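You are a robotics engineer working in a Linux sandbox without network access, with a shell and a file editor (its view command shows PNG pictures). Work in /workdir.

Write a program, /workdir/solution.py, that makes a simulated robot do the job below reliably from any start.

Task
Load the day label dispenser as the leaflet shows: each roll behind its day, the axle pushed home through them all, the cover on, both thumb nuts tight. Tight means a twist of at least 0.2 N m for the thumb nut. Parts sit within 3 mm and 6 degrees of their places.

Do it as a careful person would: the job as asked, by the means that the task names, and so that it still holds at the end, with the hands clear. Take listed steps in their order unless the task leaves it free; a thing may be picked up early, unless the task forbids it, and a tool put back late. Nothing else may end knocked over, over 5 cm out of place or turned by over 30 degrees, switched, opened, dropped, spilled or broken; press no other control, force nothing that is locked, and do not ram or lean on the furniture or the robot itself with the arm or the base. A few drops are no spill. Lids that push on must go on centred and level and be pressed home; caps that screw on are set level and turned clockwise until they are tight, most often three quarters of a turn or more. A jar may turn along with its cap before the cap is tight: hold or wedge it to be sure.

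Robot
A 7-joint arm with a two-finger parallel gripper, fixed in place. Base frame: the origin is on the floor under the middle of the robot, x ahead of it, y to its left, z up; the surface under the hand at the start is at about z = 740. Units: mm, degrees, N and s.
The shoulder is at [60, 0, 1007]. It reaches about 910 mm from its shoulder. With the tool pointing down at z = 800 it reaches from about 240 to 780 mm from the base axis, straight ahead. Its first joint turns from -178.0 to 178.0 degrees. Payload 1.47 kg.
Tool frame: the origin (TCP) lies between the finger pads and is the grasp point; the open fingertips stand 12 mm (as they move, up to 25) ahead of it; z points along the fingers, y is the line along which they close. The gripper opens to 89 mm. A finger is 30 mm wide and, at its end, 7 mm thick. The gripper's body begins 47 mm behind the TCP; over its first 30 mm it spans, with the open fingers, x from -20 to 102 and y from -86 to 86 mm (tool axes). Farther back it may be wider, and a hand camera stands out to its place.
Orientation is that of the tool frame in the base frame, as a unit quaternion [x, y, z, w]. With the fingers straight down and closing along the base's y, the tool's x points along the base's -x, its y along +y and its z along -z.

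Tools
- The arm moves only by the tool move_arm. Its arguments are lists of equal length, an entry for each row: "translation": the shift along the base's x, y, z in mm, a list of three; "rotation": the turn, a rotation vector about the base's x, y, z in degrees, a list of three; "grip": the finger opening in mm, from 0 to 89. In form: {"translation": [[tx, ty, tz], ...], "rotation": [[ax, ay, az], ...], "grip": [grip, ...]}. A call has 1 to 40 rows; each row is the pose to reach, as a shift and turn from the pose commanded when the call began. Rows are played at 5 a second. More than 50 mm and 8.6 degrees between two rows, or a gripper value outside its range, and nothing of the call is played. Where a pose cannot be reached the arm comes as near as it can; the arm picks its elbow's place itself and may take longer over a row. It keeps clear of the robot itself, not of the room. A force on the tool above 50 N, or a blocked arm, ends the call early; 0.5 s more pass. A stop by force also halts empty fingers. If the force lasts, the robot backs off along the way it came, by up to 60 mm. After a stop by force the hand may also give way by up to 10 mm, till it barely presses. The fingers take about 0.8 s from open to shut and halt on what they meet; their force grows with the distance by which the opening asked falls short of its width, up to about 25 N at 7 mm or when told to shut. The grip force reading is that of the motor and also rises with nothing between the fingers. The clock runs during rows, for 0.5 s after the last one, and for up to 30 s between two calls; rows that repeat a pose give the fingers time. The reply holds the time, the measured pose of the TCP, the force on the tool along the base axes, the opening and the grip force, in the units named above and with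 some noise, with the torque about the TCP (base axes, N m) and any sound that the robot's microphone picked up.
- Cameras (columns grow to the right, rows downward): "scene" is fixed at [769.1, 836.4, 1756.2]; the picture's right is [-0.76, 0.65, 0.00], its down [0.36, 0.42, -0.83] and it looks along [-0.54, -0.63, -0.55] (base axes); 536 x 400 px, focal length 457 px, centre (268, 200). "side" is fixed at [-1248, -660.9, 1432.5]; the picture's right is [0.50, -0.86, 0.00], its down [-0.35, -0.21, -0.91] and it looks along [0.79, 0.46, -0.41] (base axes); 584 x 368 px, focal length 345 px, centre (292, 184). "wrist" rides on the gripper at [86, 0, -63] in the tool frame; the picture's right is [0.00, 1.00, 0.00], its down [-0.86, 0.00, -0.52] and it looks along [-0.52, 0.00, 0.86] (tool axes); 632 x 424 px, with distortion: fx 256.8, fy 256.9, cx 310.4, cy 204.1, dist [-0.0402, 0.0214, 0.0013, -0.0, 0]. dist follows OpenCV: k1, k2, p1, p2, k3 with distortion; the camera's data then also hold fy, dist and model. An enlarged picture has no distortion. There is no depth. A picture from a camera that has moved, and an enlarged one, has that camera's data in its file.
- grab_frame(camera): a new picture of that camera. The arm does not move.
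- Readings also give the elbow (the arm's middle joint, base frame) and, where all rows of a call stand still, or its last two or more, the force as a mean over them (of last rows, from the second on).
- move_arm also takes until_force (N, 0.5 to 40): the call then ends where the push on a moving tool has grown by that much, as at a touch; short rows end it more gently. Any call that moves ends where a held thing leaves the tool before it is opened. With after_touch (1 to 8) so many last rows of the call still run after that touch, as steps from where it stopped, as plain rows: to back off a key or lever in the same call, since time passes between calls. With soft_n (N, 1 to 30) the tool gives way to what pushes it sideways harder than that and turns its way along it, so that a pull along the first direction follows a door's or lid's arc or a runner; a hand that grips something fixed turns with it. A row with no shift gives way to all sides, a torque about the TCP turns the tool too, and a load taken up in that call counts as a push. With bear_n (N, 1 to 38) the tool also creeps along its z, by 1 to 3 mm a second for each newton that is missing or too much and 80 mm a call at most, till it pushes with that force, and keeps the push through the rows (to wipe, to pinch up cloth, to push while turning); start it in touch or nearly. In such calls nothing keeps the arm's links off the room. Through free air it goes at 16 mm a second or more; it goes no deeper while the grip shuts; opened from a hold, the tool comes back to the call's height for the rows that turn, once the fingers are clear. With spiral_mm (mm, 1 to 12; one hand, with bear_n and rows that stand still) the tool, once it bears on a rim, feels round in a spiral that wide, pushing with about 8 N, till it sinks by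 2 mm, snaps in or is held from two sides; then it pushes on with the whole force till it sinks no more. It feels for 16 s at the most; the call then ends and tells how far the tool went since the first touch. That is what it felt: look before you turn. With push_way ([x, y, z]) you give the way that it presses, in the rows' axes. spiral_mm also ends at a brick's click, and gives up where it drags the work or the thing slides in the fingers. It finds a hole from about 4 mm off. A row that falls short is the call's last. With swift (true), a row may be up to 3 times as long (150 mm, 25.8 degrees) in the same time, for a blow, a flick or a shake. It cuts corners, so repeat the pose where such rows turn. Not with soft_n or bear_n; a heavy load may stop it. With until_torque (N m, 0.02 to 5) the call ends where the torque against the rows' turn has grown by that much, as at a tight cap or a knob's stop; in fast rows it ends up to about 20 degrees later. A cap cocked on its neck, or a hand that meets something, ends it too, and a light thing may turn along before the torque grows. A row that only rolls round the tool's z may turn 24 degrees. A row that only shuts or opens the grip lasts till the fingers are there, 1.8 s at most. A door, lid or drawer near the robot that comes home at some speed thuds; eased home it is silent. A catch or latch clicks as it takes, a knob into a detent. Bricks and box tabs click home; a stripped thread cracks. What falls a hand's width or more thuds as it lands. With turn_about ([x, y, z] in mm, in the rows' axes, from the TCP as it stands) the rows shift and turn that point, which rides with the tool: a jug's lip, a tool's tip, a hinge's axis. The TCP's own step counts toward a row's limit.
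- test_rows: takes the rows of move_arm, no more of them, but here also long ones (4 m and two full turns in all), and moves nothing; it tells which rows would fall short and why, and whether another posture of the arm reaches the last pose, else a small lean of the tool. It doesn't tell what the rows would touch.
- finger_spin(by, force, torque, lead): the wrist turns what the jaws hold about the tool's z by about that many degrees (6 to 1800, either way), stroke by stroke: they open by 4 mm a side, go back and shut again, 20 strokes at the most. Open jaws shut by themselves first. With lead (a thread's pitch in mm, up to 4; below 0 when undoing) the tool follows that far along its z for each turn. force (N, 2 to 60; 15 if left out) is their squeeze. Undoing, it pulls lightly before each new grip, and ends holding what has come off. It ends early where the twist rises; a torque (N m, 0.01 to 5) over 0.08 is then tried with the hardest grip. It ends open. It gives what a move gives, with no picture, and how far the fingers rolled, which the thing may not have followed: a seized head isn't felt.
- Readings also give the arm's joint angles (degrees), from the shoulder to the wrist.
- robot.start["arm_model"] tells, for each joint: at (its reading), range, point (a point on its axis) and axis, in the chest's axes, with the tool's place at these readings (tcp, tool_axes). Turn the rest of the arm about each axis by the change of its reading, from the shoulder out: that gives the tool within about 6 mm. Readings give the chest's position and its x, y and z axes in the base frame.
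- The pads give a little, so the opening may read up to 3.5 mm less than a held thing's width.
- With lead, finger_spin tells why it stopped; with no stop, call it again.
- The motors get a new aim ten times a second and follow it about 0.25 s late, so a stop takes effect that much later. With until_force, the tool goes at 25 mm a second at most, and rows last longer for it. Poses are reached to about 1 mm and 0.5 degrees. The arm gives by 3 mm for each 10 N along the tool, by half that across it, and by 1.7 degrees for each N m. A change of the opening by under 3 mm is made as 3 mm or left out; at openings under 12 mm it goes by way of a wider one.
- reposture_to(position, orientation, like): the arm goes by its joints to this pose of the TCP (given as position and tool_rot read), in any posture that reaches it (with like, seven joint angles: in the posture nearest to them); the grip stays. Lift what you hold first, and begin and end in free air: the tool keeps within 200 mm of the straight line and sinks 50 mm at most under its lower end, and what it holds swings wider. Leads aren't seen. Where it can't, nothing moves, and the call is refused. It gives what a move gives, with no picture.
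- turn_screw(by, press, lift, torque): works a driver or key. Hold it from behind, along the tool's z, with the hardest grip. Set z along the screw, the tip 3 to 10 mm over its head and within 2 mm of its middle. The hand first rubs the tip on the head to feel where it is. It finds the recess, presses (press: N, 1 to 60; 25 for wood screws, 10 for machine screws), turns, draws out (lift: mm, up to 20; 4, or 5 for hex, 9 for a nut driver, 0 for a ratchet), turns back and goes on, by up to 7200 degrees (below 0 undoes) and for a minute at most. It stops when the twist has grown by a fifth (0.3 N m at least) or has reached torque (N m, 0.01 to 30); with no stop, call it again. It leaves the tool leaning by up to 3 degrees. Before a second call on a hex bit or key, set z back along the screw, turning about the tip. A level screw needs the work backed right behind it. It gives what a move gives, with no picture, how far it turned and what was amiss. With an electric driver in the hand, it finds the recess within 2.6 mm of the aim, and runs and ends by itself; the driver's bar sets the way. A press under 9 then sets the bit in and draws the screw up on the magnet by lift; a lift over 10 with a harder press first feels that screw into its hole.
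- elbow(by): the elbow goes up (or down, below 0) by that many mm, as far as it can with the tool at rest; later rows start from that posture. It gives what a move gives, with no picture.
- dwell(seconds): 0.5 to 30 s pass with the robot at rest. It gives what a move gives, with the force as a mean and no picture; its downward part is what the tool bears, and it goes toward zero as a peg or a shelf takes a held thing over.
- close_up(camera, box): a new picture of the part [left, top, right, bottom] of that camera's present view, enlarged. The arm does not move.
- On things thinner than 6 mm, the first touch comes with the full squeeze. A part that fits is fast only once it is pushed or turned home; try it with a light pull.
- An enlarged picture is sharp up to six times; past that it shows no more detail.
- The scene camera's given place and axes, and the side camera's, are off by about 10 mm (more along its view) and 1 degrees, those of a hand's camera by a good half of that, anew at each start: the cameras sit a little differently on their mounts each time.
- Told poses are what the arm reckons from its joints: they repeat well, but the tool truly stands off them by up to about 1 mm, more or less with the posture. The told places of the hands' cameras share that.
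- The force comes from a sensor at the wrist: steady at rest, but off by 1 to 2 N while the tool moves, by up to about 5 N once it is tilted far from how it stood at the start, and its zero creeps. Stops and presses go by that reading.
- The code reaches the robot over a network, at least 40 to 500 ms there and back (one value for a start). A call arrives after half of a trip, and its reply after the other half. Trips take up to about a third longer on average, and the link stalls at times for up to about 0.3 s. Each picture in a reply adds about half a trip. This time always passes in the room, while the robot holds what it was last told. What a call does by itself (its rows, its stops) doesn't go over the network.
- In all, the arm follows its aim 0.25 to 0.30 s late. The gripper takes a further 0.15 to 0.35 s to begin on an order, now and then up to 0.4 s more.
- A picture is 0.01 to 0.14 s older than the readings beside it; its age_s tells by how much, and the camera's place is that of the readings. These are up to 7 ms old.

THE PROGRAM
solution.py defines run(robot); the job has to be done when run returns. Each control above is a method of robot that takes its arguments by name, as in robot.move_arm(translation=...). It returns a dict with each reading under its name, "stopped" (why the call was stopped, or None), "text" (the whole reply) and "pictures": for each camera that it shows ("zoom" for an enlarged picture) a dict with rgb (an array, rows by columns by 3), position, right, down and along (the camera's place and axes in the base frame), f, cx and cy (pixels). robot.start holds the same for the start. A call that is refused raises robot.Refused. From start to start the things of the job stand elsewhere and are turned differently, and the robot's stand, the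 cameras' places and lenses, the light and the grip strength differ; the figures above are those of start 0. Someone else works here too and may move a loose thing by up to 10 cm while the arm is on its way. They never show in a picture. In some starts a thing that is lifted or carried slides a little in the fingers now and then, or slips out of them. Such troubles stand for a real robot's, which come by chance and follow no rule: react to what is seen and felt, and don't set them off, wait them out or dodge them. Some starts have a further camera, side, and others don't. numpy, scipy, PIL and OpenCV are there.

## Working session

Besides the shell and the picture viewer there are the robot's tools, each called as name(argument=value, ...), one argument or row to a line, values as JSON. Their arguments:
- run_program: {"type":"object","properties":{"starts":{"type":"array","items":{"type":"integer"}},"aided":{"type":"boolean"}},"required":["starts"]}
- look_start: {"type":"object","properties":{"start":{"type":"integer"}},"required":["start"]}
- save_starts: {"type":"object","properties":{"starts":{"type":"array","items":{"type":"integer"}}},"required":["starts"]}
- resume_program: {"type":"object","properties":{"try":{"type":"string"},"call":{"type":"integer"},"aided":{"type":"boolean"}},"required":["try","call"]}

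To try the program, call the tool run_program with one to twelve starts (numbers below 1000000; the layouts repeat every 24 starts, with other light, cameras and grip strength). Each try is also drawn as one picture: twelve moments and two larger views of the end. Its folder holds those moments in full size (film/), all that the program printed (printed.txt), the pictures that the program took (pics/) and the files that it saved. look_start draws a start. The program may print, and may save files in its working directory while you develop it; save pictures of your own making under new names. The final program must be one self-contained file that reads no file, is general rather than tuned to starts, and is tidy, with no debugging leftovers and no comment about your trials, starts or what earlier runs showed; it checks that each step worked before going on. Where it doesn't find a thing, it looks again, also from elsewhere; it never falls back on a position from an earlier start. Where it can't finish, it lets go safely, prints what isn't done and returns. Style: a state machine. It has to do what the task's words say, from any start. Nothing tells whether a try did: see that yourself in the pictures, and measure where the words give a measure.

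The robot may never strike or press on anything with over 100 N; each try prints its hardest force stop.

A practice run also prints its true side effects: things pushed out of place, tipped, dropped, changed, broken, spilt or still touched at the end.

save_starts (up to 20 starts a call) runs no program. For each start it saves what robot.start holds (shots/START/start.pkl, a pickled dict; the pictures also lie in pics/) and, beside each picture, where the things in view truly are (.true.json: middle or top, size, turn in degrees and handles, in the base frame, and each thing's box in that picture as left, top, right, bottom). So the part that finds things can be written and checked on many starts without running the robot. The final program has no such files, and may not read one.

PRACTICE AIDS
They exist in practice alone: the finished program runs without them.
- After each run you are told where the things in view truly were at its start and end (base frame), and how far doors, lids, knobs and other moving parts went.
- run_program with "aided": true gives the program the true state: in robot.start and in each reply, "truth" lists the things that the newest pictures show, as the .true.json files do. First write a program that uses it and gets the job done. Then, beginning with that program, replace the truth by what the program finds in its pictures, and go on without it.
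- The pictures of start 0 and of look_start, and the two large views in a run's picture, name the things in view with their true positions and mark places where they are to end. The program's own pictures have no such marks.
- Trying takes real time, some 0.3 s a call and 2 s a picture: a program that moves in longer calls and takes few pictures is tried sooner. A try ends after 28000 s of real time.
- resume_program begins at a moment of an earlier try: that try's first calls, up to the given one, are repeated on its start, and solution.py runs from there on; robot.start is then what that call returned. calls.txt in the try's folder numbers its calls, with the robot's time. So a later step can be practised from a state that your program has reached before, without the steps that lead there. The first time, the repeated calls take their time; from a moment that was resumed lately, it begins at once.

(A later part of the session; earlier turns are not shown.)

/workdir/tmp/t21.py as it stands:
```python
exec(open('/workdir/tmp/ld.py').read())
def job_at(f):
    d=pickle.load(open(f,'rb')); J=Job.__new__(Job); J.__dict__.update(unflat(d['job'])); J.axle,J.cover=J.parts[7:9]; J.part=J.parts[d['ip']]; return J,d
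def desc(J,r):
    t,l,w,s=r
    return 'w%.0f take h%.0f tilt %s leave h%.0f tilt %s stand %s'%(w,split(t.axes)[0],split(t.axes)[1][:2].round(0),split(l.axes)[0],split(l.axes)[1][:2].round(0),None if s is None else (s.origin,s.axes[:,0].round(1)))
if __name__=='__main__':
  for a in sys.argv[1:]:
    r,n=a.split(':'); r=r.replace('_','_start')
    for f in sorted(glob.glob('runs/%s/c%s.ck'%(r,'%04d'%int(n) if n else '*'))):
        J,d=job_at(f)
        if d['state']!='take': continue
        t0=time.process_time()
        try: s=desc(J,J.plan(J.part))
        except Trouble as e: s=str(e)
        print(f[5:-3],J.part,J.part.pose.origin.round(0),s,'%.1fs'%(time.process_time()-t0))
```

View /workdir/tmp/a.png

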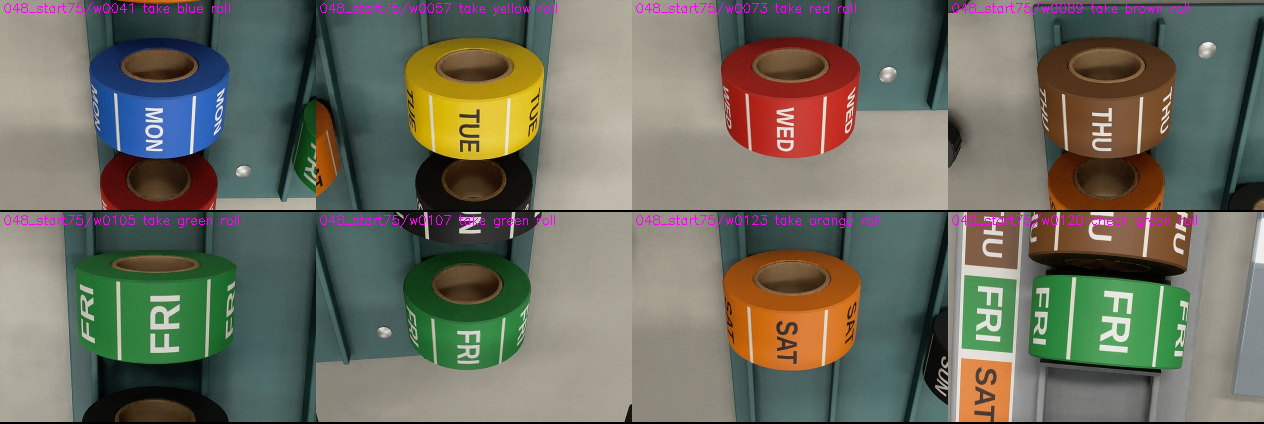

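```bash
cd /workdir; ls; wc -l src/*.py; cat mk.sh; cat tmp/t28.py
```

```text
__pycache__
body.py
lg.sh
lib0.py
mk.sh
pics
runs
shots
solution.py
src
src_bak1
src_bak2
src_bak3
src_bak4
start0
tl.sh
tmp
   349 src/a_base.py
   258 src/b_view.py
    77 src/c_room.py
   315 src/d_parts.py
   134 src/d_spot.py
   137 src/dev.py
   176 src/e_grips.py
   698 src/e_job.py
     9 src/f_run.py
     6 src/h.py
    25 src/m.py
    41 src/md.py
    21 src/x1.py
     7 src/x10.py
     6 src/x11.py
    59 src/x2.py
    40 src/x3.py
    19 src/x4.py
    45 src/x5.py
     8 src/x6.py
    34 src/x7.py
    18 src/x8.py
    32 src/x9.py
  2514 total
#!/bin/bash
cd /workdir/src; cat a_base.py b_view.py c_room.py d_*.py e_*.py f_run.py 2>/dev/null > ../solution.py
for f in "$@"; do cat $f.py >> ../solution.py; done
python3 -m py_compile ../solution.py
python3 /workdir/tmp/names.py
exec(open('tmp/t21.py').read().split("def desc")[0])
_alike=alike
def noflip(kind):
    c,m=_alike(kind); return (c[:72],m[:72]) if kind=='roll' else (c,m)
for a in sys.argv[1:]:
    for f in sorted(glob.glob('runs/%s/c*.ck'%a.replace('_','_start'))):
        J,d=job_at(f)
        if d['state']!='take' or J.part.kind!='roll': continue
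        for p in J.parts: p.bad_grips=[]
        out=[]
        for alike in (_alike,noflip):
            try:
                g,t,l,s=J.plan(J.part); flip=(l.axes@g.tool.axes.T)[0,0]<0
                out.append('%s x%.0f z%s take %s leave %s stand %s'%('FLIP' if flip else '    ',g.tool.origin[0],g.tool.axes[:,2].round(2),t.axes[:,2].round(2),l.axes[:,2].round(2),None if s is None else s.origin))
            except Trouble as e: out.append(str(e))
        if out[0]!=out[1]: print(f[5:-3],J.part,J.part.pose.origin.round(0),'\n   ',out[0],'\n   ',out[1])
```

```bash
cd /workdir; cat src/e_grips.py
```

```text
WIDTH = {'roll': 2 * ROLL_R, 'axle': 2 * ROD_R, 'cover': 2 * COVER_HALF[1], 'nut': 2 * NUT_R}
SLACK = {'roll': 12.0, 'axle': 14.0, 'cover': 8.0, 'nut': 12.0}
NUT_UPRIGHT = axis_frame(np.zeros(3), EZ).inverse()

Grip = namedtuple('Grip', 'cost tool width')       # the tool's pose in the part's frame, and the part's width there


def pinch(x, bottom, heading, lean, width):
    """The tool with its fingertips over x and their lowest corner at the height `bottom`."""
    tips = Frame([x, 0.0, bottom + 15.0 * abs(np.sin(np.radians(lean)))], attitude(heading, lean))
    return tips.backed(tip_ahead(width))


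def nut_pinch(heading, lean):
    """A grip on an upright nut; a leaning one has a corner of the pads at the nut's axis."""
    ahead = 12.0 * np.clip(lean / 35.0, -1.0, 1.0) * np.cos(np.radians(lean))
    return flat_frame(np.zeros(3), heading).carry(pinch(ahead, 3.0 - NUT_HALF, 0.0, lean, WIDTH['nut']))


def skewed(tool, angle):
    """A grip across the cover, turned about one long edge so that the other finger reaches deeper."""
    edge = np.sign(angle) * COVER_HALF[1] * EY + COVER_HALF[2] * EZ
    return Frame(edge, turn(angle * EX)).carry(tool.moved(-edge))


def in_sight(tool, point):
    return unit(tool.into(point) - LENS) @ LENS_ALONG > np.cos(np.radians(36.0))


@lru_cache(maxsize=None)
def grips(kind):
    """The ways to hold a part for putting it in its place."""
    width = WIDTH[kind]
    if kind == 'roll':
        return [Grip(0.5 * abs(x) + heading / 60.0, pinch(x, -14.0, heading, lean, width), width) for heading in (0, 180)
                for lean in (0, 8, 16, 24, 32, 45, -8, -16, -24, -32, -45) for x in (0, 2, -2, 4, -4, 7, -7)]
    if kind == 'axle':
        return rod_grips(-72, (0, -8, 8, -16, -21, 22), (6.0,))
    if kind == 'cover':
        return edge_grips(range(-75, 76, 15), (0, 7, 14, 21, 28, 35, -7, -14))
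    return [Grip(0.0, NUT_UPRIGHT.carry(nut_pinch(0.0, lean)), width) for lean in range(-45, 61, 5)]


@lru_cache(maxsize=None)
def spare_grips(kind):
    """The ways to hold a part for getting it out of an awkward pose."""
    if kind == 'roll':
        by_faces = [Grip(15.0 + abs(across) - depth, pinch(0.0, -depth, 90, 0, 2 * ROLL_HALF).moved(across * EY), 2 * ROLL_HALF)
                    for depth in (8.0, -2.0) for across in (0.0, 9.0, -9.0)]
        return by_faces + rim_grips((-ROLL_HALF, ROLL_HALF), range(-90, 91, 15), (13.0, 9.0, 5.0), (0, 8, -8), WIDTH[kind])
    if kind == 'nut':
        return rim_grips((-2.5, NUT_HALF), range(-180, 180, 15), (7.0, 4.0, 2.5, 1.0), (0, 5, -5, 10, -10), WIDTH[kind])
    if kind == 'axle':
        return rod_grips(-24, range(-72, 97, 24), (6.0, 3.0))
    return grips(kind) + edge_grips([side * x for side in (1, -1) for x in range(110, 139, 3)], (0, 14, 28, -14))


def rod_grips(best, offsets, depths):
    return [Grip(0.2 * abs(offset) + heading / 30.0 + 5.0 * (depths[0] - depth),
                 pinch(best + offset, -depth, heading, lean, 2 * ROD_R), 2 * ROD_R)
            for heading in (0, 180) for lean in (0, 8, 16, 24, 32, 40, 48, 56, -8, -16, -24) for offset in offsets for depth in depths
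            if best + offset - 0.4 * abs(lean) > KNOB_LENGTH - AXLE_HALF + 17.5]


def edge_grips(offsets, leans):
    """Grips across the cover, best near its middle, with much of the pads on it and the camera seeing one end."""
    edge = np.outer(np.arange(-COVER_HALF[0], COVER_HALF[0]), EX) + EZ
    ways = []
    for side, x, lean, bottom in product((1, -1), offsets, leans, (-7.0, -1.8)):
        tool = pinch(x * side, bottom, 90 - 90 * side, lean, WIDTH['cover'])
        across, _, depth = tool.into(edge).T
        covered = np.sum((np.abs(across) < 15.0) & (depth < tip_ahead(WIDTH['cover'])))
        cost = 0.25 * abs(x) + 3.0 * max(18.0 - covered, 0.0) + 60.0 * (not in_sight(tool, side * COVER_HALF * EX))
        if covered > 5:
            ways += [Grip(cost + 6.0 * abs(skew), skewed(tool, skew), WIDTH['cover']) for skew in (0, 8, -8, 16, -16)]
    return ways


def rim_grips(span, leans, depths, offsets, width):
    """Grips across a round part from any side, whose pads cover enough of its rim's span."""
    middle, line = np.mean(span) * EX, np.linspace(*span, 20) - np.mean(span)
    ways = []
    for R in (attitude(0.0, lean) for lean in leans):
        for depth in depths:
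            for offset in offsets:
                covered = np.mean((np.abs(line * R[0, 0] - offset) < 14.0) & (line * R[0, 2] < depth - 1.0))
                if covered > 0.45:
                    tool = Frame(middle + offset * R[:, 0], R).backed(tip_ahead(width) - depth)
                    ways.append(Grip(60.0 * (1.0 - covered) + 0.5 * abs(offset) + 2.0 * (depths[0] - depth), tool, width))
    return ways


def knob_grips():
    """The ways to hold the axle's knob that keep the fingers off the wall when it is home."""
    return [Grip(0.0, pinch(KNOB_LENGTH - AXLE_HALF - 19.5, -12.0, heading, lean * (1 - heading / 90), 2 * KNOB_R), 2 * KNOB_R)
            for heading in (0, 180) for lean in (0, 10, 20, 30)]


def alike(kind):
    """The turns that leave a part looking the same, as (costs, matrices)."""
    if kind == 'cover':
        return np.array([0.0, 60.0]), np.array([np.eye(3), turn(180.0 * EZ)])
    spins = turn(np.outer(np.arange(-180.0, 180.0, 5.0), EX))
    if kind != 'roll':
        return np.zeros(len(spins)), spins
    return np.repeat([0.0, 60.0], len(spins)), np.vstack([spins, turn(180.0 * EZ) @ spins])


class Spot:
    """A pose at which a part is taken or left, with the ways in and out and what stands around it."""

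    def __init__(self, room, kind, pose, obstacles, ways, approach=0.0):
        self.room, self.pose, self.ways, self.approach = room, pose, ways, approach
        self.obstacles = [distance for distance in obstacles if distance(pose.origin[None])[0] < 420.0]
        self.slack = SLACK[kind]
        self.costs, turns = alike(kind)
        self.axes = pose.axes @ turns
        self.tools, self.best = lru_cache(None)(self.tools), lru_cache(None)(self.best)

    def tools(self, grip):
        """The tool poses within reach that give this grip here, the most upright first: costs, places, orientations."""
        p, R = self.pose.origin + self.axes @ grip.tool.origin, self.axes @ grip.tool.axes
        tilt = np.degrees(np.arccos(np.clip(-R[:, 2, 2], -1.0, 1.0)))
        axes = self.room.axes @ R
        good = tilt < 62.0
        for way in [np.zeros(3)] + self.ways:
            good &= in_reach(self.room.out(p + way), axes, 1.0)
        cramped = np.maximum(300.0 - stretch(self.room.out(p), axes), 0.0)
        cost = self.costs + tilt + 0.03 * np.abs(wrist_roll(self.room.out(p), axes)) + 0.05 * cramped
        order = [i for i in np.argsort(cost) if good[i]]
        return cost[order], p[order], R[order]

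    def least(self, grip):
        return self.tools(grip)[0].min(initial=np.inf)

    def best(self, grip):
        """The best tool pose for this grip, with tight room counted against it: (cost, pose)."""
        costs, p, R = self.tools(grip)
        points = np.vstack([hand_points(grip.width + self.slack), finger_points(grip.width)])
        few = p[:, None] + np.einsum('nij,mj->nmi', R, points[::23])
        roomy = np.all([distance(few).min(1) > 0.3 for distance in self.obstacles], axis=0)
        best = (np.inf, None)
        for i in np.flatnonzero(roomy)[:12]:
            if costs[i] >= best[0]:
                break
            tool = Frame(p[i], R[i])
            gap = clearance(tool.out(points), self.obstacles)
            if gap > 0.3:
                passed = [tool.moved(k * self.ways[0]) for k in (0.25, 0.5)] + [tool.backed(k * self.approach) for k in (0.5, 1.0)]
                gap = min(gap, clearance(np.vstack([pose.out(points) for pose in passed]), self.obstacles))
            if gap > 0.3:
                best = min(best, (costs[i] + 4.0 * max(0.0, 3.5 - gap) ** 2, tool), key=lambda option: option[0])
        return best


def resembles(kind, grip, other):
    """Whether two grips would run into the same things."""
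    if kind in ('axle', 'cover'):
        return abs(grip.tool.origin[0] - other.tool.origin[0]) < 25.0
    return np.abs(grip.tool.axes - other.tool.axes).max() < 0.05


def plan_grip(choices, take, leave):
    """The best grip that works at both spots: (grip, tool where the part is taken, tool where it is left)."""
    best = (400.0, None)
    for grip in sorted(choices, key=lambda grip: grip.cost + take.least(grip) + leave.least(grip)):
        if grip.cost + take.least(grip) + leave.least(grip) >= best[0]:
            break
        take_cost, take_tool = take.best(grip)
        if grip.cost + take_cost + leave.least(grip) < best[0]:
            leave_cost, leave_tool = leave.best(grip)
            if grip.cost + take_cost + leave_cost < best[0]:
                best = (grip.cost + take_cost + leave_cost, (grip, take_tool, leave_tool))
    return best[1]
```

```bash
cd /workdir; sed -n 1,360p src/e_job.py
```

```text
SEAT_AXLE = axis_frame([AXLE_HALF - KNOB_LENGTH - WALL_OUT, 0.0, BORE_Z], EX)
AXLE_AT_BORE = -WALL_OUT - AXLE_HALF       # the axle's middle when its tip is at the wall
AXLE_BORNE = -96.0                         # from here on the dispenser bears it without the hand
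NUT_START_Z, THREAD_PITCH = 98.0, 1.0
WAIT = {'roll': 84.0, 'axle': 40.0, 'cover': 26.0, 'nut': 18.0}
LIFT, APPROACH = 60.0, 55.0
SNUG, TIGHT = 0.1, 0.2                     # N m: a nut that has reached the cover, and one that is tight

STATIONS = [(-280, 40), (-50, 170), (30, -70), (-300, 230), (170, 170), (-430, -30), (190, -60), (-80, 320)]
STANDS = {
    'roll': [axis_frame([u, v, 30.0], EX) for u in (-210, -250, -290, -330, -370) for v in (35, -51)]
    + [axis_frame([u, v, ROLL_R], EX) for u in (-140, -80, -200, -20) for v in (120, 170, 230)],
    'axle': [axis_frame([u, v, 8.0], level(heading) - AXLE_DIP * EZ) for u in (-60, -140, 0) for v in (170, 220)
             for heading in (0, 180, 30, 150, -30, -150, 60, 120, -60, -120)],
    'cover': [flat_frame([0.0, -101.0, 15.0], 0.0)] + [flat_frame([u, 180.0, 3.0], 0.0) for u in (-60, 0)],
    'nut': [axis_frame([u, v, NUT_HALF], EZ) for u in (-150, -90, -210) for v in (160, 220)],
}
HALFWAY = {     # poses on the way to a stand, for a part that cannot get there in one grip
    'roll': [axis_frame([u, v, ROLL_HALF], EZ) for u in (-200, -140, -260, -80) for v in (150, 210)],
    'nut': [axis_frame([u, v, NUT_R + 3.0], side * EX) for u in (-200, -130, -270) for v in (150, 210) for side in (1, -1)],
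}
LOOSE = {'roll': (8, 8, 1, 1, 1, 8), 'axle': (8, 8, 1, 0.01, 0.1, 3),        # how far a part may be from where it was seen
         'cover': (10, 10, 2, 1, 5, 3), 'nut': (8, 8, 1, 0.5, 0.5, 8)}
LIKELY = {'roll': 0.65, 'axle': 0.3, 'cover': 0.45, 'nut': 0.6}              # the score in an overview that earns a closer look
SURE = {'roll': 0.65, 'axle': 0.75, 'cover': 0.8, 'nut': 0.7}                 # the share of its outline that must be found
SEATED = {'roll': (200.0, 0.0, (5, 5, 1, 0.1, 2, 6)),                        # for a part in its place: the distance and
          'axle': (190.0, 0.35, (10, 2.5, 1, 0.01, 0.1, 0.1)),               # slant of the look, and how far it may be off
          'cover': (260.0, 0.0, (6, 6, 0.5, 1, 1, 2)), 'nut': (190.0, 0.6, (1, 1, 7, 0.1, 0.1, 0.1))}
REDO = {'roll': 'take', 'axle': 'push_axle', 'cover': 'take', 'nut': 'tighten'}
MOST_SETBACKS = 10


def ring(radius, count=6):
    return [radius * level(360.0 * k / count) for k in range(count)]


def in_bore(pose):
    """Whether the axle at this pose has its tip inside the dispenser."""
    u, v, z = pose.out(AXLE_HALF * EX)
    return pose.axes[0, 0] > 0.97 and -WALL_OUT - 8.0 < u < WALL_OUT + 15.0 and np.hypot(v, z - BORE_Z) < 20.0


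def sure(part, pose):
    """The share of its outline that proves a part found; of a loose axle, some of the rod must show too."""
    return SURE[part.kind] + 0.2 * (part.kind == 'axle' and not in_bore(pose))


class Job:
    """The state machine: each state is a method that returns the next state's name."""

    def __init__(self, robot):
        self.robot = robot
        self.hand = Hand(robot)
        self.eye = Eye(robot, self.hand)
        self.frame = None
        self.axle = Part('axle', 'axle', SEAT_AXLE)
        self.cover = Part('cover', 'cover', flat_frame(COVER_Z * EZ, 0.0))
        self.parts = ([Part('roll', day, axis_frame([u, 0.0, BORE_Z], EX)) for day, u in zip(DAYS, BAY_U)]
                      + [self.axle, self.cover]
                      + [Part('nut', end, axis_frame([u, 0.0, NUT_Z], EZ)) for end, u in (('MON', STUD_U), ('SUN', -STUD_U))])
        self.part = None        # the part that is being fitted
        self.grip = None        # the way in which the hand takes it
        self.held = None        # its pose in the tool frame while the hand holds it
        self.source = None      # the pose in which the hand took it
        self.target = None      # the pose in which the hand is to leave it
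        self.stand = None       # where it is to be set aside, if it cannot go straight to its place
        self.traces = []        # what the last survey showed that might be the part
        self.inspected = False
        self.setbacks = {}

    # Moving, in the dispenser's frame.

    @property
    def tool(self):
        return self.frame.holding(self.hand.frame)

    @property
    def aim(self):
        return self.frame.holding(Frame(self.hand.aim_p, self.hand.aim_R))

    def reaches(self, tool, margin=0.0):
        pose = self.frame.carry(tool)
        return in_reach(pose.origin, pose.axes, margin)

    def others(self, but):
        """Distance functions for all parts whose places are known."""
        return [part.distance for part in self.parts if part.pose is not None and part is not but]

    def obstacles(self, but=None):
        """The fixtures, the parts and the leaflet, which stands behind the cover and the part at hand."""
        foot = EASEL_FOOT
        for part, room in ((self.cover, 26.0), (self.part, 4.0)):
            if part is not None and part.pose is not None:
                foot = min(foot, (part.pose.out(part.points) @ (EY + EASEL_SLOPE * EZ)).min() - room)
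        return FIXTURES + [easel(foot)] + self.others(but)

    def to(self, tool, **options):
        """Goes straight to a tool pose; tells whether it got there."""
        pose = self.frame.carry(tool)
        arrived = self.hand.line(pose.origin, pose.axes, **options)
        self.check_hold()
        return arrived

    def move(self, tool, **options):
        """Goes straight to a tool pose where nothing should be in the way."""
        if not self.to(tool, **options):
            raise Trouble('the hand was stopped: %s' % (self.hand.reply['stopped'] or 'out of reach'))

    def touch(self, tool, force, step):
        """Goes toward a tool pose until something firm is in the way; gives the distance left."""
        for _ in range(4):
            start = self.aim.origin
            if self.to(tool, step=step, until_force=force):
                return 0.0
            if np.linalg.norm(self.aim.origin - start) < 2.0:
                break
            step = min(step, 1.0)
        return float(np.linalg.norm(tool.origin - self.aim.origin))

    def go(self, tool, grip=None, lowest=140.0):
        """Travels to a tool pose, just high enough for the hand and what it holds to pass over everything."""
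        if self.hand.tangled and self.held is None:
            self.hand.untangle()
        pose = self.frame.carry(tool)
        points = hand_points(max(self.hand.width, grip or 0.0))[::4]
        if self.held is not None:
            points = np.vstack([points, self.held.out(self.part.skin)])
        obstacles = self.obstacles(self.part if self.held is not None else None)
        for height in lowest + np.arange(0.0, 150.0, 25.0):
            legs = self.hand.route(pose.origin, pose.axes, self.frame.origin[2] + height)
            swept = np.vstack([Frame(p, R).out(points) for p, R in legs[0][-1:] + legs[1]])
            if clearance(self.frame.into(swept), obstacles) > 16.0:
                break
        self.hand.travel(legs, grip)
        self.check_hold()

    def check_hold(self):
        if self.held is not None and not self.hand.squeezing:
            raise Trouble('the %s has left the fingers' % self.part)

    def vantage(self, target, distance, sight=-EZ, heading=None, off_axis=12.0):
        """A safe tool pose that shows the target, as nearly along `sight` as can be."""
        outward = azimuth(self.frame.out(target)) - self.frame.heading
        sight = unit(np.asarray(sight, float))
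        wanted, weight = (self.tool.heading, 0.08) if heading is None else (heading, 0.5)
        options = []
        for roll in range(-135, 136, 15):
            for lean in range(-10, 61, 10):
                for side in (-20, -10, 0, 10, 20):
                    R = attitude(outward + roll, lean, side)
                    tool = Frame(viewpoint(target, distance, R, off_axis), R)
                    if self.reaches(tool, 3.0):
                        pose = self.frame.carry(tool)
                        off = np.degrees(np.arccos(np.clip(unit(target - tool.out(LENS)) @ sight, -1, 1)))
                        options.append((off + weight * abs(wrap(outward + roll - wanted)) + 0.2 * abs(side)
                                        + strain(pose.origin, pose.axes), tool))
        for _, tool in sorted(options, key=lambda option: option[0]):
            if tool.origin[2] > 105.0 and clearance(tool.out(hand_points(OPEN)), self.obstacles()) > 25.0:
                return tool
        raise Trouble('no place from which to look')

    # Looking at parts.

    def view_of(self, part, pose, margin):
        """A picture enlarged to where the part should be."""
        return self.eye.look(part.around(pose, margin))

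    def measure(self, part, guess, view, spread, axes=np.eye(3), pivot=None, sides=3):
        """Fits the part to the view: (pose, share of its outline found)."""
        return fit_outline(part, guess, [view], spread, FIXTURES + self.others(part), axes, pivot, sides)

    def plausible(self, part, guess, view):
        """Whether the part could lie at the guess and be seen there."""
        point = part.focus(guess)[None]
        return (clearance(point, FIXTURES[:4] + self.others(part)) > 0.0 and (point[0, 2] < COVER_Z or self.cover.done)
                and not hidden(point, view.camera.origin, self.others(part))[0])

    def confirm(self, part, guess):
        """Enlarges a likely place in an overview: the part's pose if it is there, and not just drawn on the leaflet."""
        point = part.focus(guess)
        if (point[1] < EASEL_FOOT and part is not self.cover) or any(np.linalg.norm(point - p) < 15.0 for p in part.missed_at):
            return None
        pose, share = self.measure(part, guess, self.view_of(part, guess, 15.0), LOOSE[part.kind])
        nested = any(part.lies_at(pose, nest, 12.0, 15.0) for nest in self.nests(part))
        clear = nested or clearance(pose.out(part.skin), FIXTURES[:4]) > -6.0
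        return pose if share > sure(part, pose) + 0.05 and clear else None

    def examine(self, part, guess):
        """Views a place from three sides: the pose of the part if it lies there, in whatever way."""
        views, box = [], part.around(guess, 25.0)
        for side in ring(0.55, 3):
            self.go(self.vantage(box.mean(0), 160.0 + 0.6 * np.ptp(box, axis=0).max(), side - EZ), OPEN)
            views.append(self.eye.look(box))
        self.hand.raise_elbow()
        pose, share = fit_anyhow(part, guess, views, FIXTURES + self.others(part))
        clear = clearance(pose.origin[None], FIXTURES[-1:] + self.others(part)) > 0.0
        return pose if share > sure(part, pose) - 0.1 and clear else None

    def nests(self, part):
        """The poses in which the part may rest in the dispenser, its own place first."""
        if part.kind == 'axle':
            return [part.seat.moved(-back * EX) for back in range(0, 106, 15)]
        return [part.seat] + [other.seat for other in self.parts if other.kind == part.kind and other is not part and not other.done]

    def seated(self, part):
        """Looks at the part's place, from other sides if need be; tells whether it sits right."""
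        distance, slant, spread = SEATED[part.kind]
        part.lost_at, part.pose = part.seat.origin, None
        for across in (0.0, 0.45, -0.45):
            self.go(self.vantage(part.focus(part.seat), distance, (slant, across, -1.0)))
            pose, share = self.measure(part, part.seat, self.view_of(part, part.seat, 12.0), spread)
            if share > SURE[part.kind] - 0.1:
                part.pose = pose
                if part.lies_at(pose, part.seat):
                    return True
        if part.pose is None:
            raise Trouble('the %s is not seen in its place' % part)
        return False

    def look_before_taking(self, part):
        """Measures the part from close above; a roll or nut keeps its known height if the picture allows that."""
        view = self.view_of(part, part.pose, 12.0)
        spread = np.array(LOOSE[part.kind], float)
        pose, share = self.measure(part, part.pose, view, spread + 8.0 * np.eye(6)[2])
        if share < SURE[part.kind]:
            part.missed_at.append(part.focus(part.pose))
            raise Trouble('the %s is no longer where it was' % part)
        drop = pose.origin[2] - part.pose.origin[2]
        if part.kind in ('roll', 'nut') and abs(drop) < 6.0:
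            ray = pose.origin - view.camera.origin
            pose, _ = self.measure(part, pose.moved(-drop * ray / ray[2]), view, (2, 2, 0.1, 0.5, 0.5, 3))
        part.pose = pose

    def look_in_hand(self):
        """Measures how the part lies between the fingers now: as it was taken, sunk, or slid and tipped."""
        part, tool = self.part, self.tool
        taken, pivot = tool.carry(self.held), tool.out(EZ * (tip_ahead(self.hand.width) - 6.0))
        plumb = tool.spun(np.degrees(np.arctan2(*-tool.axes[2, ::2])) * EY).axes
        view = self.view_of(part, taken.moved(-4.0 * EZ), 15.0)
        best = (0.5, taken)
        for doubt, sunk, spread in ((0.0, 0.0, (3, 1.5, 3, 0.3, 1, 0.3)), (0.1, 9.0, (3, 1.5, 9, 0.3, 1, 0.3)),
                                    (0.16, 0.0, (12, 1.5, 12, 0.3, 4 if part.kind == 'roll' else 20, 0.3))):
            if best[0] < 1.0 - doubt:
                pose, share = self.measure(part, taken.moved(sunk * plumb[:, 2]), view, spread, plumb, pivot, 2)
                best = max(best, (share - doubt, pose), key=lambda fit: fit[0])
        self.held = self.squared(tool.holding(best[1]))

    def tool_for(self, goal):
        """The tool pose that brings the held part to the goal with the least turn from the planned one."""
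        rough = Frame(goal.origin, self.target.axes @ self.held.axes)
        exact = Frame(goal.origin, turn(self.part.turn_onto(rough, goal)) @ rough.axes)
        return exact.carry(self.held.inverse())

    # States: getting one's bearings.

    def locate(self):
        """Finds the day strip, first from where the hand stands, then from above."""
        hand = self.hand
        everywhere = np.arange(0.0, 360.0, 5.0)

        def search():
            view = self.eye.look()
            return find_strip(view, np.append(view.camera.origin[:2], TABLE_NOMINAL), 600.0, everywhere, 4.0)

        score, guess = search()
        first = azimuth(guess.origin if score > 0.12 else hand.p)
        radius = np.linalg.norm((guess.origin - SHOULDER)[:2]) if score > 0.35 else 560.0
        for offset in (0, 35, -35, 70, -70, 105, -105):
            p = SHOULDER + np.clip(radius - 80.0, 420.0, 600.0) * level(first + offset)
            p[2] = TABLE_NOMINAL + 345.0
            hand.travel(hand.route(p, attitude(first + offset, 25.0), p[2]), OPEN)
            hand.raise_elbow()
            score, guess = search()
            if score > 0.45:
                view = self.eye.look(guess.out(corners((-170, 170), (-10, 100), (BASE_TOP,))))
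                score, frame = find_strip(view, guess.origin, 170.0, guess.heading + np.arange(-6, 7), 1.5)
                if score > 0.5:
                    self.frame = frame
                    return 'calibrate'
        raise Trouble('the dispenser was not found')

    def calibrate(self):
        """Views the day strip from all round, for the camera's mount and the dispenser's frame."""
        strip = np.array([0.0, LABEL_V, BASE_TOP])
        outward = wrap(azimuth(self.frame.origin) - self.frame.heading)
        views, guesses = [], []
        for roll, distance, sight, off_axis in ((0, 230, (0, -0.1, -1), 5), (60, 330, (0.5, 0, -1), 18),
                                                (130, 210, (0, -0.6, -1), 0), (90, 220, (-0.4, -0.1, -1), 12),
                                                (0, 320, (0, 0.2, -1), 22), (-60, 210, (0.3, -0.5, -1), 10),
                                                (-130, 300, (0, -0.3, -1), 5), (-90, 220, (0, 0.1, -1), 15)):
            self.go(self.vantage(strip, distance, sight, outward + roll, off_axis), lowest=220.0)
            view = self.eye.look(self.frame.out(corners((-120, 120), (25, 63), (BASE_TOP,))))
            score, guess = find_strip(view, self.frame.out(strip * [1, 1, 0]), 125.0,
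                                      self.frame.heading + np.arange(-3, 3.1, 0.5), 1.0)
            if score > 0.2 and np.linalg.norm(guess.origin - self.frame.origin) < 60.0:
                views.append(view)
                guesses.append(guess)
        if len(views) < 5:
            raise Trouble('the day strip was not seen from enough sides')
        mount, frame, share, shift = calibrate(views, guesses)
        if share < 0.6 or shift > 3.0:
            raise Trouble('the views of the day strip do not agree')
        self.eye.mount, self.eye.within, self.frame = mount, frame, frame
        return 'choose'

    def choose(self):
        """Picks the next part in the leaflet's order, and what to do about it."""
        part = self.part = next((part for part in self.parts if not part.done), None)
        if part in (self.axle, None) and not self.inspected:
            return 'inspect'
        if part is None:
            return 'finish'
        if part.pose is None:
            return 'survey'
        if part.kind == 'axle':
            return 'push_axle' if in_bore(part.pose) else 'take'
        if part.kind == 'nut':
            return 'tighten' if part.lies_at(part.pose, part.seat, 9.0, 15.0) else 'take'
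        return 'check' if part.lies_at(part.pose, part.seat) else 'take'

    def survey(self):
        """Looks over the table, station by station, for all parts whose places are not known."""
        wanted, tries = self.part, self.setbacks.get(self.part, 0)
        stations = [np.array([u, v, 0.0]) + min(tries // 2, 1) * 60.0 * level(130.0 * tries) for u, v in STATIONS]
        if wanted.lost_at is not None:
            stations.insert(0, wanted.lost_at * [1, 1, 0])
        self.traces = []
        for number, station in enumerate(stations):
            missing = [part for part in self.parts if part.pose is None]
            if not missing or (wanted not in missing and number > 3):
                break
            self.go(self.vantage(station, 400.0, off_axis=10.0), OPEN, lowest=200.0)
            self.eye.tint = None
            view = self.eye.look()
            self.eye.tint = view.white
            for part in missing:
                spotted = [(score, pose) for score, pose in spot(view, part) if self.plausible(part, pose, view)]
                guesses = [pose for score, pose in spotted if score > LIKELY[part.kind]][:8]
                if part is wanted:
                    self.traces += spotted
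                    if part.lost_at is not None and np.hypot(*station[:2]) < 260.0:
                        guesses += self.nests(part)[:None if part.kind == 'axle' else 1]
                part.pose = next(filter(None, (self.confirm(part, guess) for guess in guesses)), None)
        return 'search' if wanted.pose is None or wanted.lost_at is not None else 'choose'

    def search(self):
        """Looks closely at a part that has strayed, or at the likeliest traces of it."""
        part = self.part
        if part.pose is not None:
            if not (in_bore(part.pose) if part is self.axle else part.lies_at(part.pose, part.seat, 9.0, 15.0)):
                part.pose = self.examine(part, part.pose) or part.pose
            return 'choose'
        places = []
        for _, guess in sorted(self.traces, key=lambda trace: -trace[0]):
            if len(places) < 5 and all(np.linalg.norm(part.focus(guess) - place) > 35.0 for place in places):
                places.append(part.focus(guess))
                part.pose = self.examine(part, guess)
                if part.pose is not None:
```

```bash
cd /workdir; sed -n 360,700p src/e_job.py; cat src/f_run.py
```

```text
                if part.pose is not None:
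                    return 'choose'
        raise Trouble('the %s was not found' % part)

    # States: handling.

    def plan(self, part):
        """How to take the part and where to: (grip, tool at the part, tool at the goal, the stand if it needs one)."""
        kind, obstacles = part.kind, self.obstacles(part)

        def place(pose, *ways, approach=0.0):
            return Spot(self.frame, kind, pose, obstacles, list(ways), approach)

        def untried(choices):
            return [grip for grip in choices if not any(resembles(kind, grip, bad) for bad in part.bad_grips)]

        start, up = place(part.pose, LIFT * EZ, approach=APPROACH), WAIT[kind] * EZ
        if kind == 'axle':
            back = (AXLE_AT_BORE - 12.0 - AXLE_BORNE) * EX
            seat = place(axis_frame([AXLE_BORNE, 0.0, BORE_Z], EX), up, back, back + up)
        else:
            seat = place(part.seat, up, up + 10.0 * EZ)
        way = plan_grip(untried(grips(kind)), start, seat)
        if way is not None:
            return way + (None,)
        for stand in STANDS[kind] + HALFWAY.get(kind, []):
            if clearance(stand.out(part.skin), self.others(part)) > 15.0 and not part.lies_at(part.pose, stand, 15.0, 20.0):
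                aside = place(stand, LIFT * EZ, approach=APPROACH)
                way = plan_grip(untried(spare_grips(kind)), start, aside)
                if way is not None and (stand not in STANDS[kind] or plan_grip(grips(kind), aside, seat) is not None):
                    return way + (stand,)
        part.bad_grips = []
        raise Trouble('the %s cannot be reached where it lies' % part)

    def take(self):
        """Measures the part from close above, grips it and lifts it."""
        part = self.part
        self.grip, tool, _, _ = self.plan(part)
        for _ in range(3):
            hover, opening = tool.backed(APPROACH + 20.0), min(self.grip.width + 30.0, OPEN)
            if not self.reaches(hover) or clearance(hover.out(hand_points(opening)), self.obstacles()) < 3.0:
                hover = tool.moved(LIFT * EZ)
            self.go(hover, opening)
            self.look_before_taking(part)
            planned, (self.grip, tool, self.target, self.stand) = tool, self.plan(part)
            if np.linalg.norm(turn_between(planned.axes, tool.axes)) < 25.0 and np.linalg.norm(planned.origin - tool.origin) < 25.0:
                break
        else:
            self.go(tool.moved(LIFT * EZ))
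        self.source = tool
        self.close_on(tool)
        self.move(self.aim.moved(LIFT * EZ), step=10.0, until_force=15.0)
        if self.stand is None:
            return 'fit_' + part.kind
        part.bad_grips = []
        return self.setback('the %s needs a better grip' % part, 'set_aside')

    def bad_grip(self, reason):
        """A trouble for which the grip may be to blame, so that the next try takes another."""
        self.part.bad_grips.append(self.grip)
        return Trouble(reason % self.part)

    def close_on(self, tool):
        """Comes down on the part along the fingers and closes them on it."""
        self.move(tool.backed(APPROACH), step=15.0, rest=2, grip=self.grip.width + SLACK[self.part.kind])
        if self.touch(tool, 5.0, 4.0) > 2.0:
            raise self.bad_grip('the fingers met something beside the %s')
        self.hand.set_grip(0.0)
        if abs(self.hand.width - self.grip.width + 0.5) > 3.0:
            raise Trouble('the fingers did not close on the %s' % self.part)
        self.held = self.squared(self.aim.holding(self.part.pose))

    def squared(self, held):
        """The part's pose in the tool frame once the flat pads have centred and aligned it."""
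        along = held.axes[:, 0]
        aligned = unit(along * ([0, 1, 0] if abs(along[1]) > 0.7 else [1, 0, 1]))
        return Frame(held.origin * [1, 0, 1], turn(np.degrees(np.cross(along, aligned))) @ held.axes)

    def let_go(self, rise=LIFT):
        """Opens the fingers just enough and draws them up."""
        self.part.pose, self.held = self.tool.carry(self.held), None
        self.hand.set_grip(self.hand.width + SLACK[self.part.kind])
        self.move(self.aim.moved(rise * EZ), step=10.0, until_force=10.0)

    def lower_onto(self, goal, force, slack, shifts):
        """Brings the held part down on its goal, trying the shifts in turn until it sinks to within `slack`."""
        up = WAIT[self.part.kind] * EZ
        self.go(self.tool_for(goal).moved(up))
        for shift in shifts:
            self.look_in_hand()
            tool = self.tool_for(goal.moved(shift))
            if not (self.reaches(tool, -6.0) and self.reaches(tool.moved(up), -6.0)):
                raise Trouble('the %s has turned too far in the fingers' % self.part)
            self.move(tool.moved(up), step=5.0, rest=1)
            self.hand.trim()
            if self.touch(tool.moved((slack + 2.0) * EZ), force, 2.5) < 1.0:
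                self.to(tool.moved(-3.0 * EZ), step=1.0, until_force=force)
                if self.tool.origin[2] - tool.origin[2] < slack:
                    return
            self.move(tool.moved(up), step=8.0, rest=1)
        raise self.bad_grip('the %s did not go down into its place')

    def set_aside(self):
        """Puts the part down where it can be taken again in a better grip."""
        tool = self.tool_for(self.stand)
        self.go(tool.moved(LIFT * EZ))
        self.touch(tool.moved(12.0 * EZ), 3.0, 5.0)
        self.touch(tool.moved(-4.0 * EZ), 3.0, 1.5)
        self.let_go()
        self.part.pose = self.stand.moved(-3.0 * EZ) if self.stand in HALFWAY['nut'] else self.stand
        return 'take'

    def check(self):
        """Makes sure that the part sits in its place."""
        part = self.part
        part.done = self.inspected = False
        if not self.seated(part):
            return self.setback('the %s does not sit right' % part, REDO[part.kind])
        part.done = True
        return 'choose'

    def fit_roll(self):
        self.lower_onto(self.part.seat, 3.0, 3.0, [k * EX for k in (0.0, 1.5, -1.5)])
        self.let_go()
        return 'check'

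    def fit_axle(self):
        """Feels for the bore with the axle's tip and slides the axle in until the fingers near the wall."""
        def at(u, v=0.0, z=0.0):
            return self.tool_for(axis_frame([u, v, BORE_Z + z], EX))

        before = AXLE_AT_BORE - 12.0
        self.go(at(before, z=WAIT['axle']))
        self.move(at(before), step=10.0, rest=1)
        self.hand.trim()
        for v, z in [(0, 0), (0, 3), (0, -3), (0, 6), (0, -6), (3, 0), (-3, 0), (0, 9), (0, -9), (0, 12), (0, -12)]:
            self.move(at(before, v, z), step=3.0)
            if self.touch(at(AXLE_AT_BORE + 14.0, v, z), 3.0, 1.5) < 1.0:
                break
            self.move(at(before, v, z), step=4.0)
        else:
            raise Trouble('the axle did not find the bore')
        grip_at = self.held.inverse().origin * [1, 0, 0]
        self.held = self.held.carry(Frame(grip_at, turn(np.degrees(z / (AXLE_HALF - grip_at[0])) * (self.held.axes.T @ (self.aim.axes.T @ EY))))
                                    .carry(Frame(-grip_at, np.eye(3))))
        points, depth = hand_points(WIDTH['axle'] + SLACK['axle']), AXLE_BORNE
        while depth < -45.0 and clearance(at(depth + 1.0).out(points), self.obstacles(self.axle)) > 3.0:
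            depth += 1.0
        self.move(at(AXLE_AT_BORE + 14.0), step=1.0, until_force=10.0)
        if self.touch(at(depth), 6.0, 5.0) > depth - AXLE_BORNE + 1.0:
            raise Trouble('the axle is blocked inside the dispenser')
        self.let_go()
        return 'push_axle'

    def push_axle(self):
        """Takes the axle by its knob, levels it and pushes it into the far bore."""
        axle = self.axle
        bore, home = np.array([-STUD_U, 0.0, BORE_Z - 0.7]), axle.seat.origin[0]

        def plan(pose):
            ends = [Spot(self.frame, 'axle', p, self.obstacles(axle), [LIFT * EZ]) for p in (pose, axle.seat)]
            way = plan_grip(knob_grips(), *ends)
            if way is None:
                raise Trouble('the knob of the axle cannot be reached')
            return way

        if axle.pose.origin[0] < home - 25.0:
            along = EX - (bore[2] - BORE_Z + CORE_R - ROD_R) / (axle.pose.origin[0] + AXLE_HALF - bore[0]) * EZ
            guess = axis_frame(bore + (axle.pose.origin[0] - bore[0]) * along, along)
            self.go(plan(guess)[1].backed(70.0), 60.0)
            axle.pose, share = self.measure(axle, guess, self.view_of(axle, guess, 12.0), (10, 2.5, 1, 0.01, 0.5, 2), pivot=bore)
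            if share < 0.6:
                raise Trouble('the knob of the axle is not seen at the bore')
        else:
            self.go(plan(axle.pose)[1].backed(70.0), 60.0)
        self.grip, tool, self.target = plan(axle.pose)
        self.close_on(tool)
        start = axle.pose.origin[0]
        for rise in (0.0, 0.7, -0.7, 1.4, -1.4, 2.1, 2.8):
            along = unit(EX + np.radians(rise) * EZ)

            def at(u):
                return self.tool_for(axis_frame(bore - 0.3 * EZ + (u - bore[0]) * along, along))

            self.move(at(start), step=1.0, rest=1, until_force=15.0)
            self.touch(at(max(start, home - 14.0)), 6.0, 3.0)
            start = home - 16.0
            if self.touch(at(home + 4.0), 6.0, 1.0) < 7.0:
                break
        else:
            raise Trouble('the axle did not enter the far bore')
        self.move(self.aim.moved(-1.5 * EX), step=1.0)
        self.let_go()
        return 'check'

    def fit_cover(self):
        self.lower_onto(self.cover.seat, 4.0, 3.0, [np.zeros(3)] + ring(2.2))
        self.let_go()
        return 'check'

    def fit_nut(self):
        self.lower_onto(self.part.seat.moved((NUT_START_Z - NUT_Z) * EZ), 3.0, 2.5, [np.zeros(3)] + ring(2.0))
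        return 'tighten'

    def strokes(self, nut):
        """The lean and the first and last heading for turning a nut clockwise as far as the arm can at a time."""
        outward = azimuth(self.frame.out(nut.seat.origin)) - self.frame.heading
        points, obstacles = hand_points(WIDTH['nut'] + SLACK['nut'])[::2], self.obstacles(nut)
        for lean in range(0, 61, 5):
            def fits(roll):
                tools = [nut_pinch(outward + roll, lean).moved(nut.seat.origin + z * EZ) for z in (0.0, 20.0)]
                return all(self.reaches(tool, 2.0) for tool in tools) and clearance(tools[0].out(points), obstacles) > 1.0

            if fits(0):
                first, last = (next((roll - step for roll in range(step, 25 * step, step) if not fits(roll)), 24 * step)
                               for step in (5, -5))
                if first - last >= 70:
                    return lean, outward + first, outward + last
        raise Trouble('the %s cannot be turned from here' % nut)

    def tighten(self):
        """Runs the nut down its stud, stroke by stroke, and on until it holds the twist and the pads slip on it."""
        nut, hand, width = self.part, self.hand, WIDTH['nut']
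        lean, first, last = self.strokes(nut)
        if self.held is not None:
            self.let_go(20.0)
        turned = 0.0

        def at(heading):
            z = max(NUT_START_Z - THREAD_PITCH * turned / 360.0, NUT_Z) - NUT_Z
            return nut_pinch(heading, lean).moved(nut.seat.origin + z * EZ)

        def sweep(start, end, pace, rest=0, **options):
            headings = list(np.linspace(start, end, int(np.ceil(abs(end - start) / pace)) + 1)[1:]) + [end] * rest
            poses = [self.frame.carry(at(heading)) for heading in headings]
            return hand.play([(pose.origin, pose.axes) for pose in poses], **options)

        def twist():
            return (hand.moment + np.cross(hand.p - self.frame.out(nut.seat.origin), hand.force) / 1000.0)[2]

        self.go(at(first).moved(20.0 * EZ), width + SLACK['nut'], lowest=0.0)
        if self.touch(at(first), 5.0, 3.0) > 2.0:
            raise Trouble('the fingers met something beside the %s' % nut)
        snug, twists = False, []
        while turned < 3600.0 and (len(twists) < 12 or sum(max(t - TIGHT, 0.0) for t in twists) < 0.5):
            zero = twist()
            hand.set_grip(0.0)
            if abs(hand.width - width + 0.5) > 3.0:
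                raise Trouble('the %s is not on its stud' % nut)
            if snug:
                heading, felt = first, []
                while heading - 10.0 >= max(last, first - 140.0):
                    if not sweep(heading, heading - 10.0, 3.5):
                        raise Trouble('the hand was stopped at the %s' % nut)
                    heading -= 10.0
                    felt.append(twist() - zero)
                print('twists', np.round(felt, 2))
                snug = max(felt) > SNUG
                twists = twists + felt if snug else []
            else:
                snug = not sweep(first, last, 8.0, until_torque=0.15)
                heading = last + (self.tool.heading - last + 30.0) % 360.0 - 30.0 if snug else last
            turned += first - heading
            hand.set_grip(width + SLACK['nut'])
            sweep(heading, first, 8.0, rest=2)
        if sum(t > TIGHT for t in twists) < 3:
            raise Trouble('the %s does not come tight' % nut)
        self.move(self.aim.moved(LIFT * EZ), step=10.0, until_force=10.0)
        return 'check'

    def inspect(self):
        """Looks once more at the rolls before the axle goes in, and at the axle and the nuts in the end."""
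        for part in self.parts:
            if part.done and (part.kind in ('axle', 'nut') or not self.axle.done and part.kind == 'roll'):
                self.part = part
                state = self.check()
                if not part.done:
                    return state
        self.inspected = True
        return 'choose'

    # States: setbacks and the end.

    def setback(self, reason, then):
        """Counts a setback against the part at hand; gives the state to go on with."""
        print('Setback: %s.' % reason)
        self.setbacks[self.part] = self.setbacks.get(self.part, 0) + 1
        self.inspected = False
        return then if self.setbacks[self.part] <= MOST_SETBACKS else 'give_up'

    def draw_up(self):
        """Opens the fingers if they press on something that is not held, and lifts the hand out of the work."""
        if self.held is None and self.hand.squeezing:
            self.hand.set_grip(self.hand.width + 10.0)
        if self.hand.p[2] < TABLE_NOMINAL + 160.0:
            self.hand.shift(LIFT * EZ, step=8.0, until_force=10.0)

    def recover(self):
        """Frees the hand; a part that is still held goes back to where it was taken, else all loose parts are sought anew."""
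        part = self.part
        self.hand.feel()
        if self.held is not None:
            pose = self.tool.carry(self.held)
            if not self.hand.squeezing:
                part.pose, self.held = pose, None
            elif part.kind == 'axle' and in_bore(pose):
                if pose.origin[0] > AXLE_BORNE - 1.0:
                    self.let_go()
                    return 'choose'
                self.move(self.aim.moved((AXLE_AT_BORE - 20.0 - pose.origin[0]) * EX), step=4.0, until_force=15.0)
        self.draw_up()
        self.hand.raise_elbow()
        if self.held is not None:
            self.target, self.stand = self.source, part.pose
            return 'set_aside'
        if part is None:
            return 'locate'
        for loose in self.parts:
            if not loose.done:
                loose.lose()
        return 'choose'

    def give_up(self):
        """Puts down what the hand still holds and leaves the rest as it is."""
        try:
            if self.recover() == 'set_aside':
                self.set_aside()
        except (Trouble, self.robot.Refused):
            if self.held is not None:
                self.hand.shift(-300.0 * EZ, step=5.0, until_force=3.0)
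                self.held = None
            self.draw_up()
        print('Not done: %s.' % ', '.join(str(part) for part in self.parts if not part.done))
        return 'done'

    def finish(self):
        self.go(self.vantage(np.zeros(3), 400.0), OPEN, lowest=200.0)
        print('The dispenser is loaded.')
        return 'done'


def run(robot):
    job, state = Job(robot), 'locate'
    while state != 'done':
        try:
            state = getattr(job, state)()
        except (Trouble, robot.Refused) as trouble:
            state = job.setback(trouble, 'recover') if state != 'give_up' else 'done'
```

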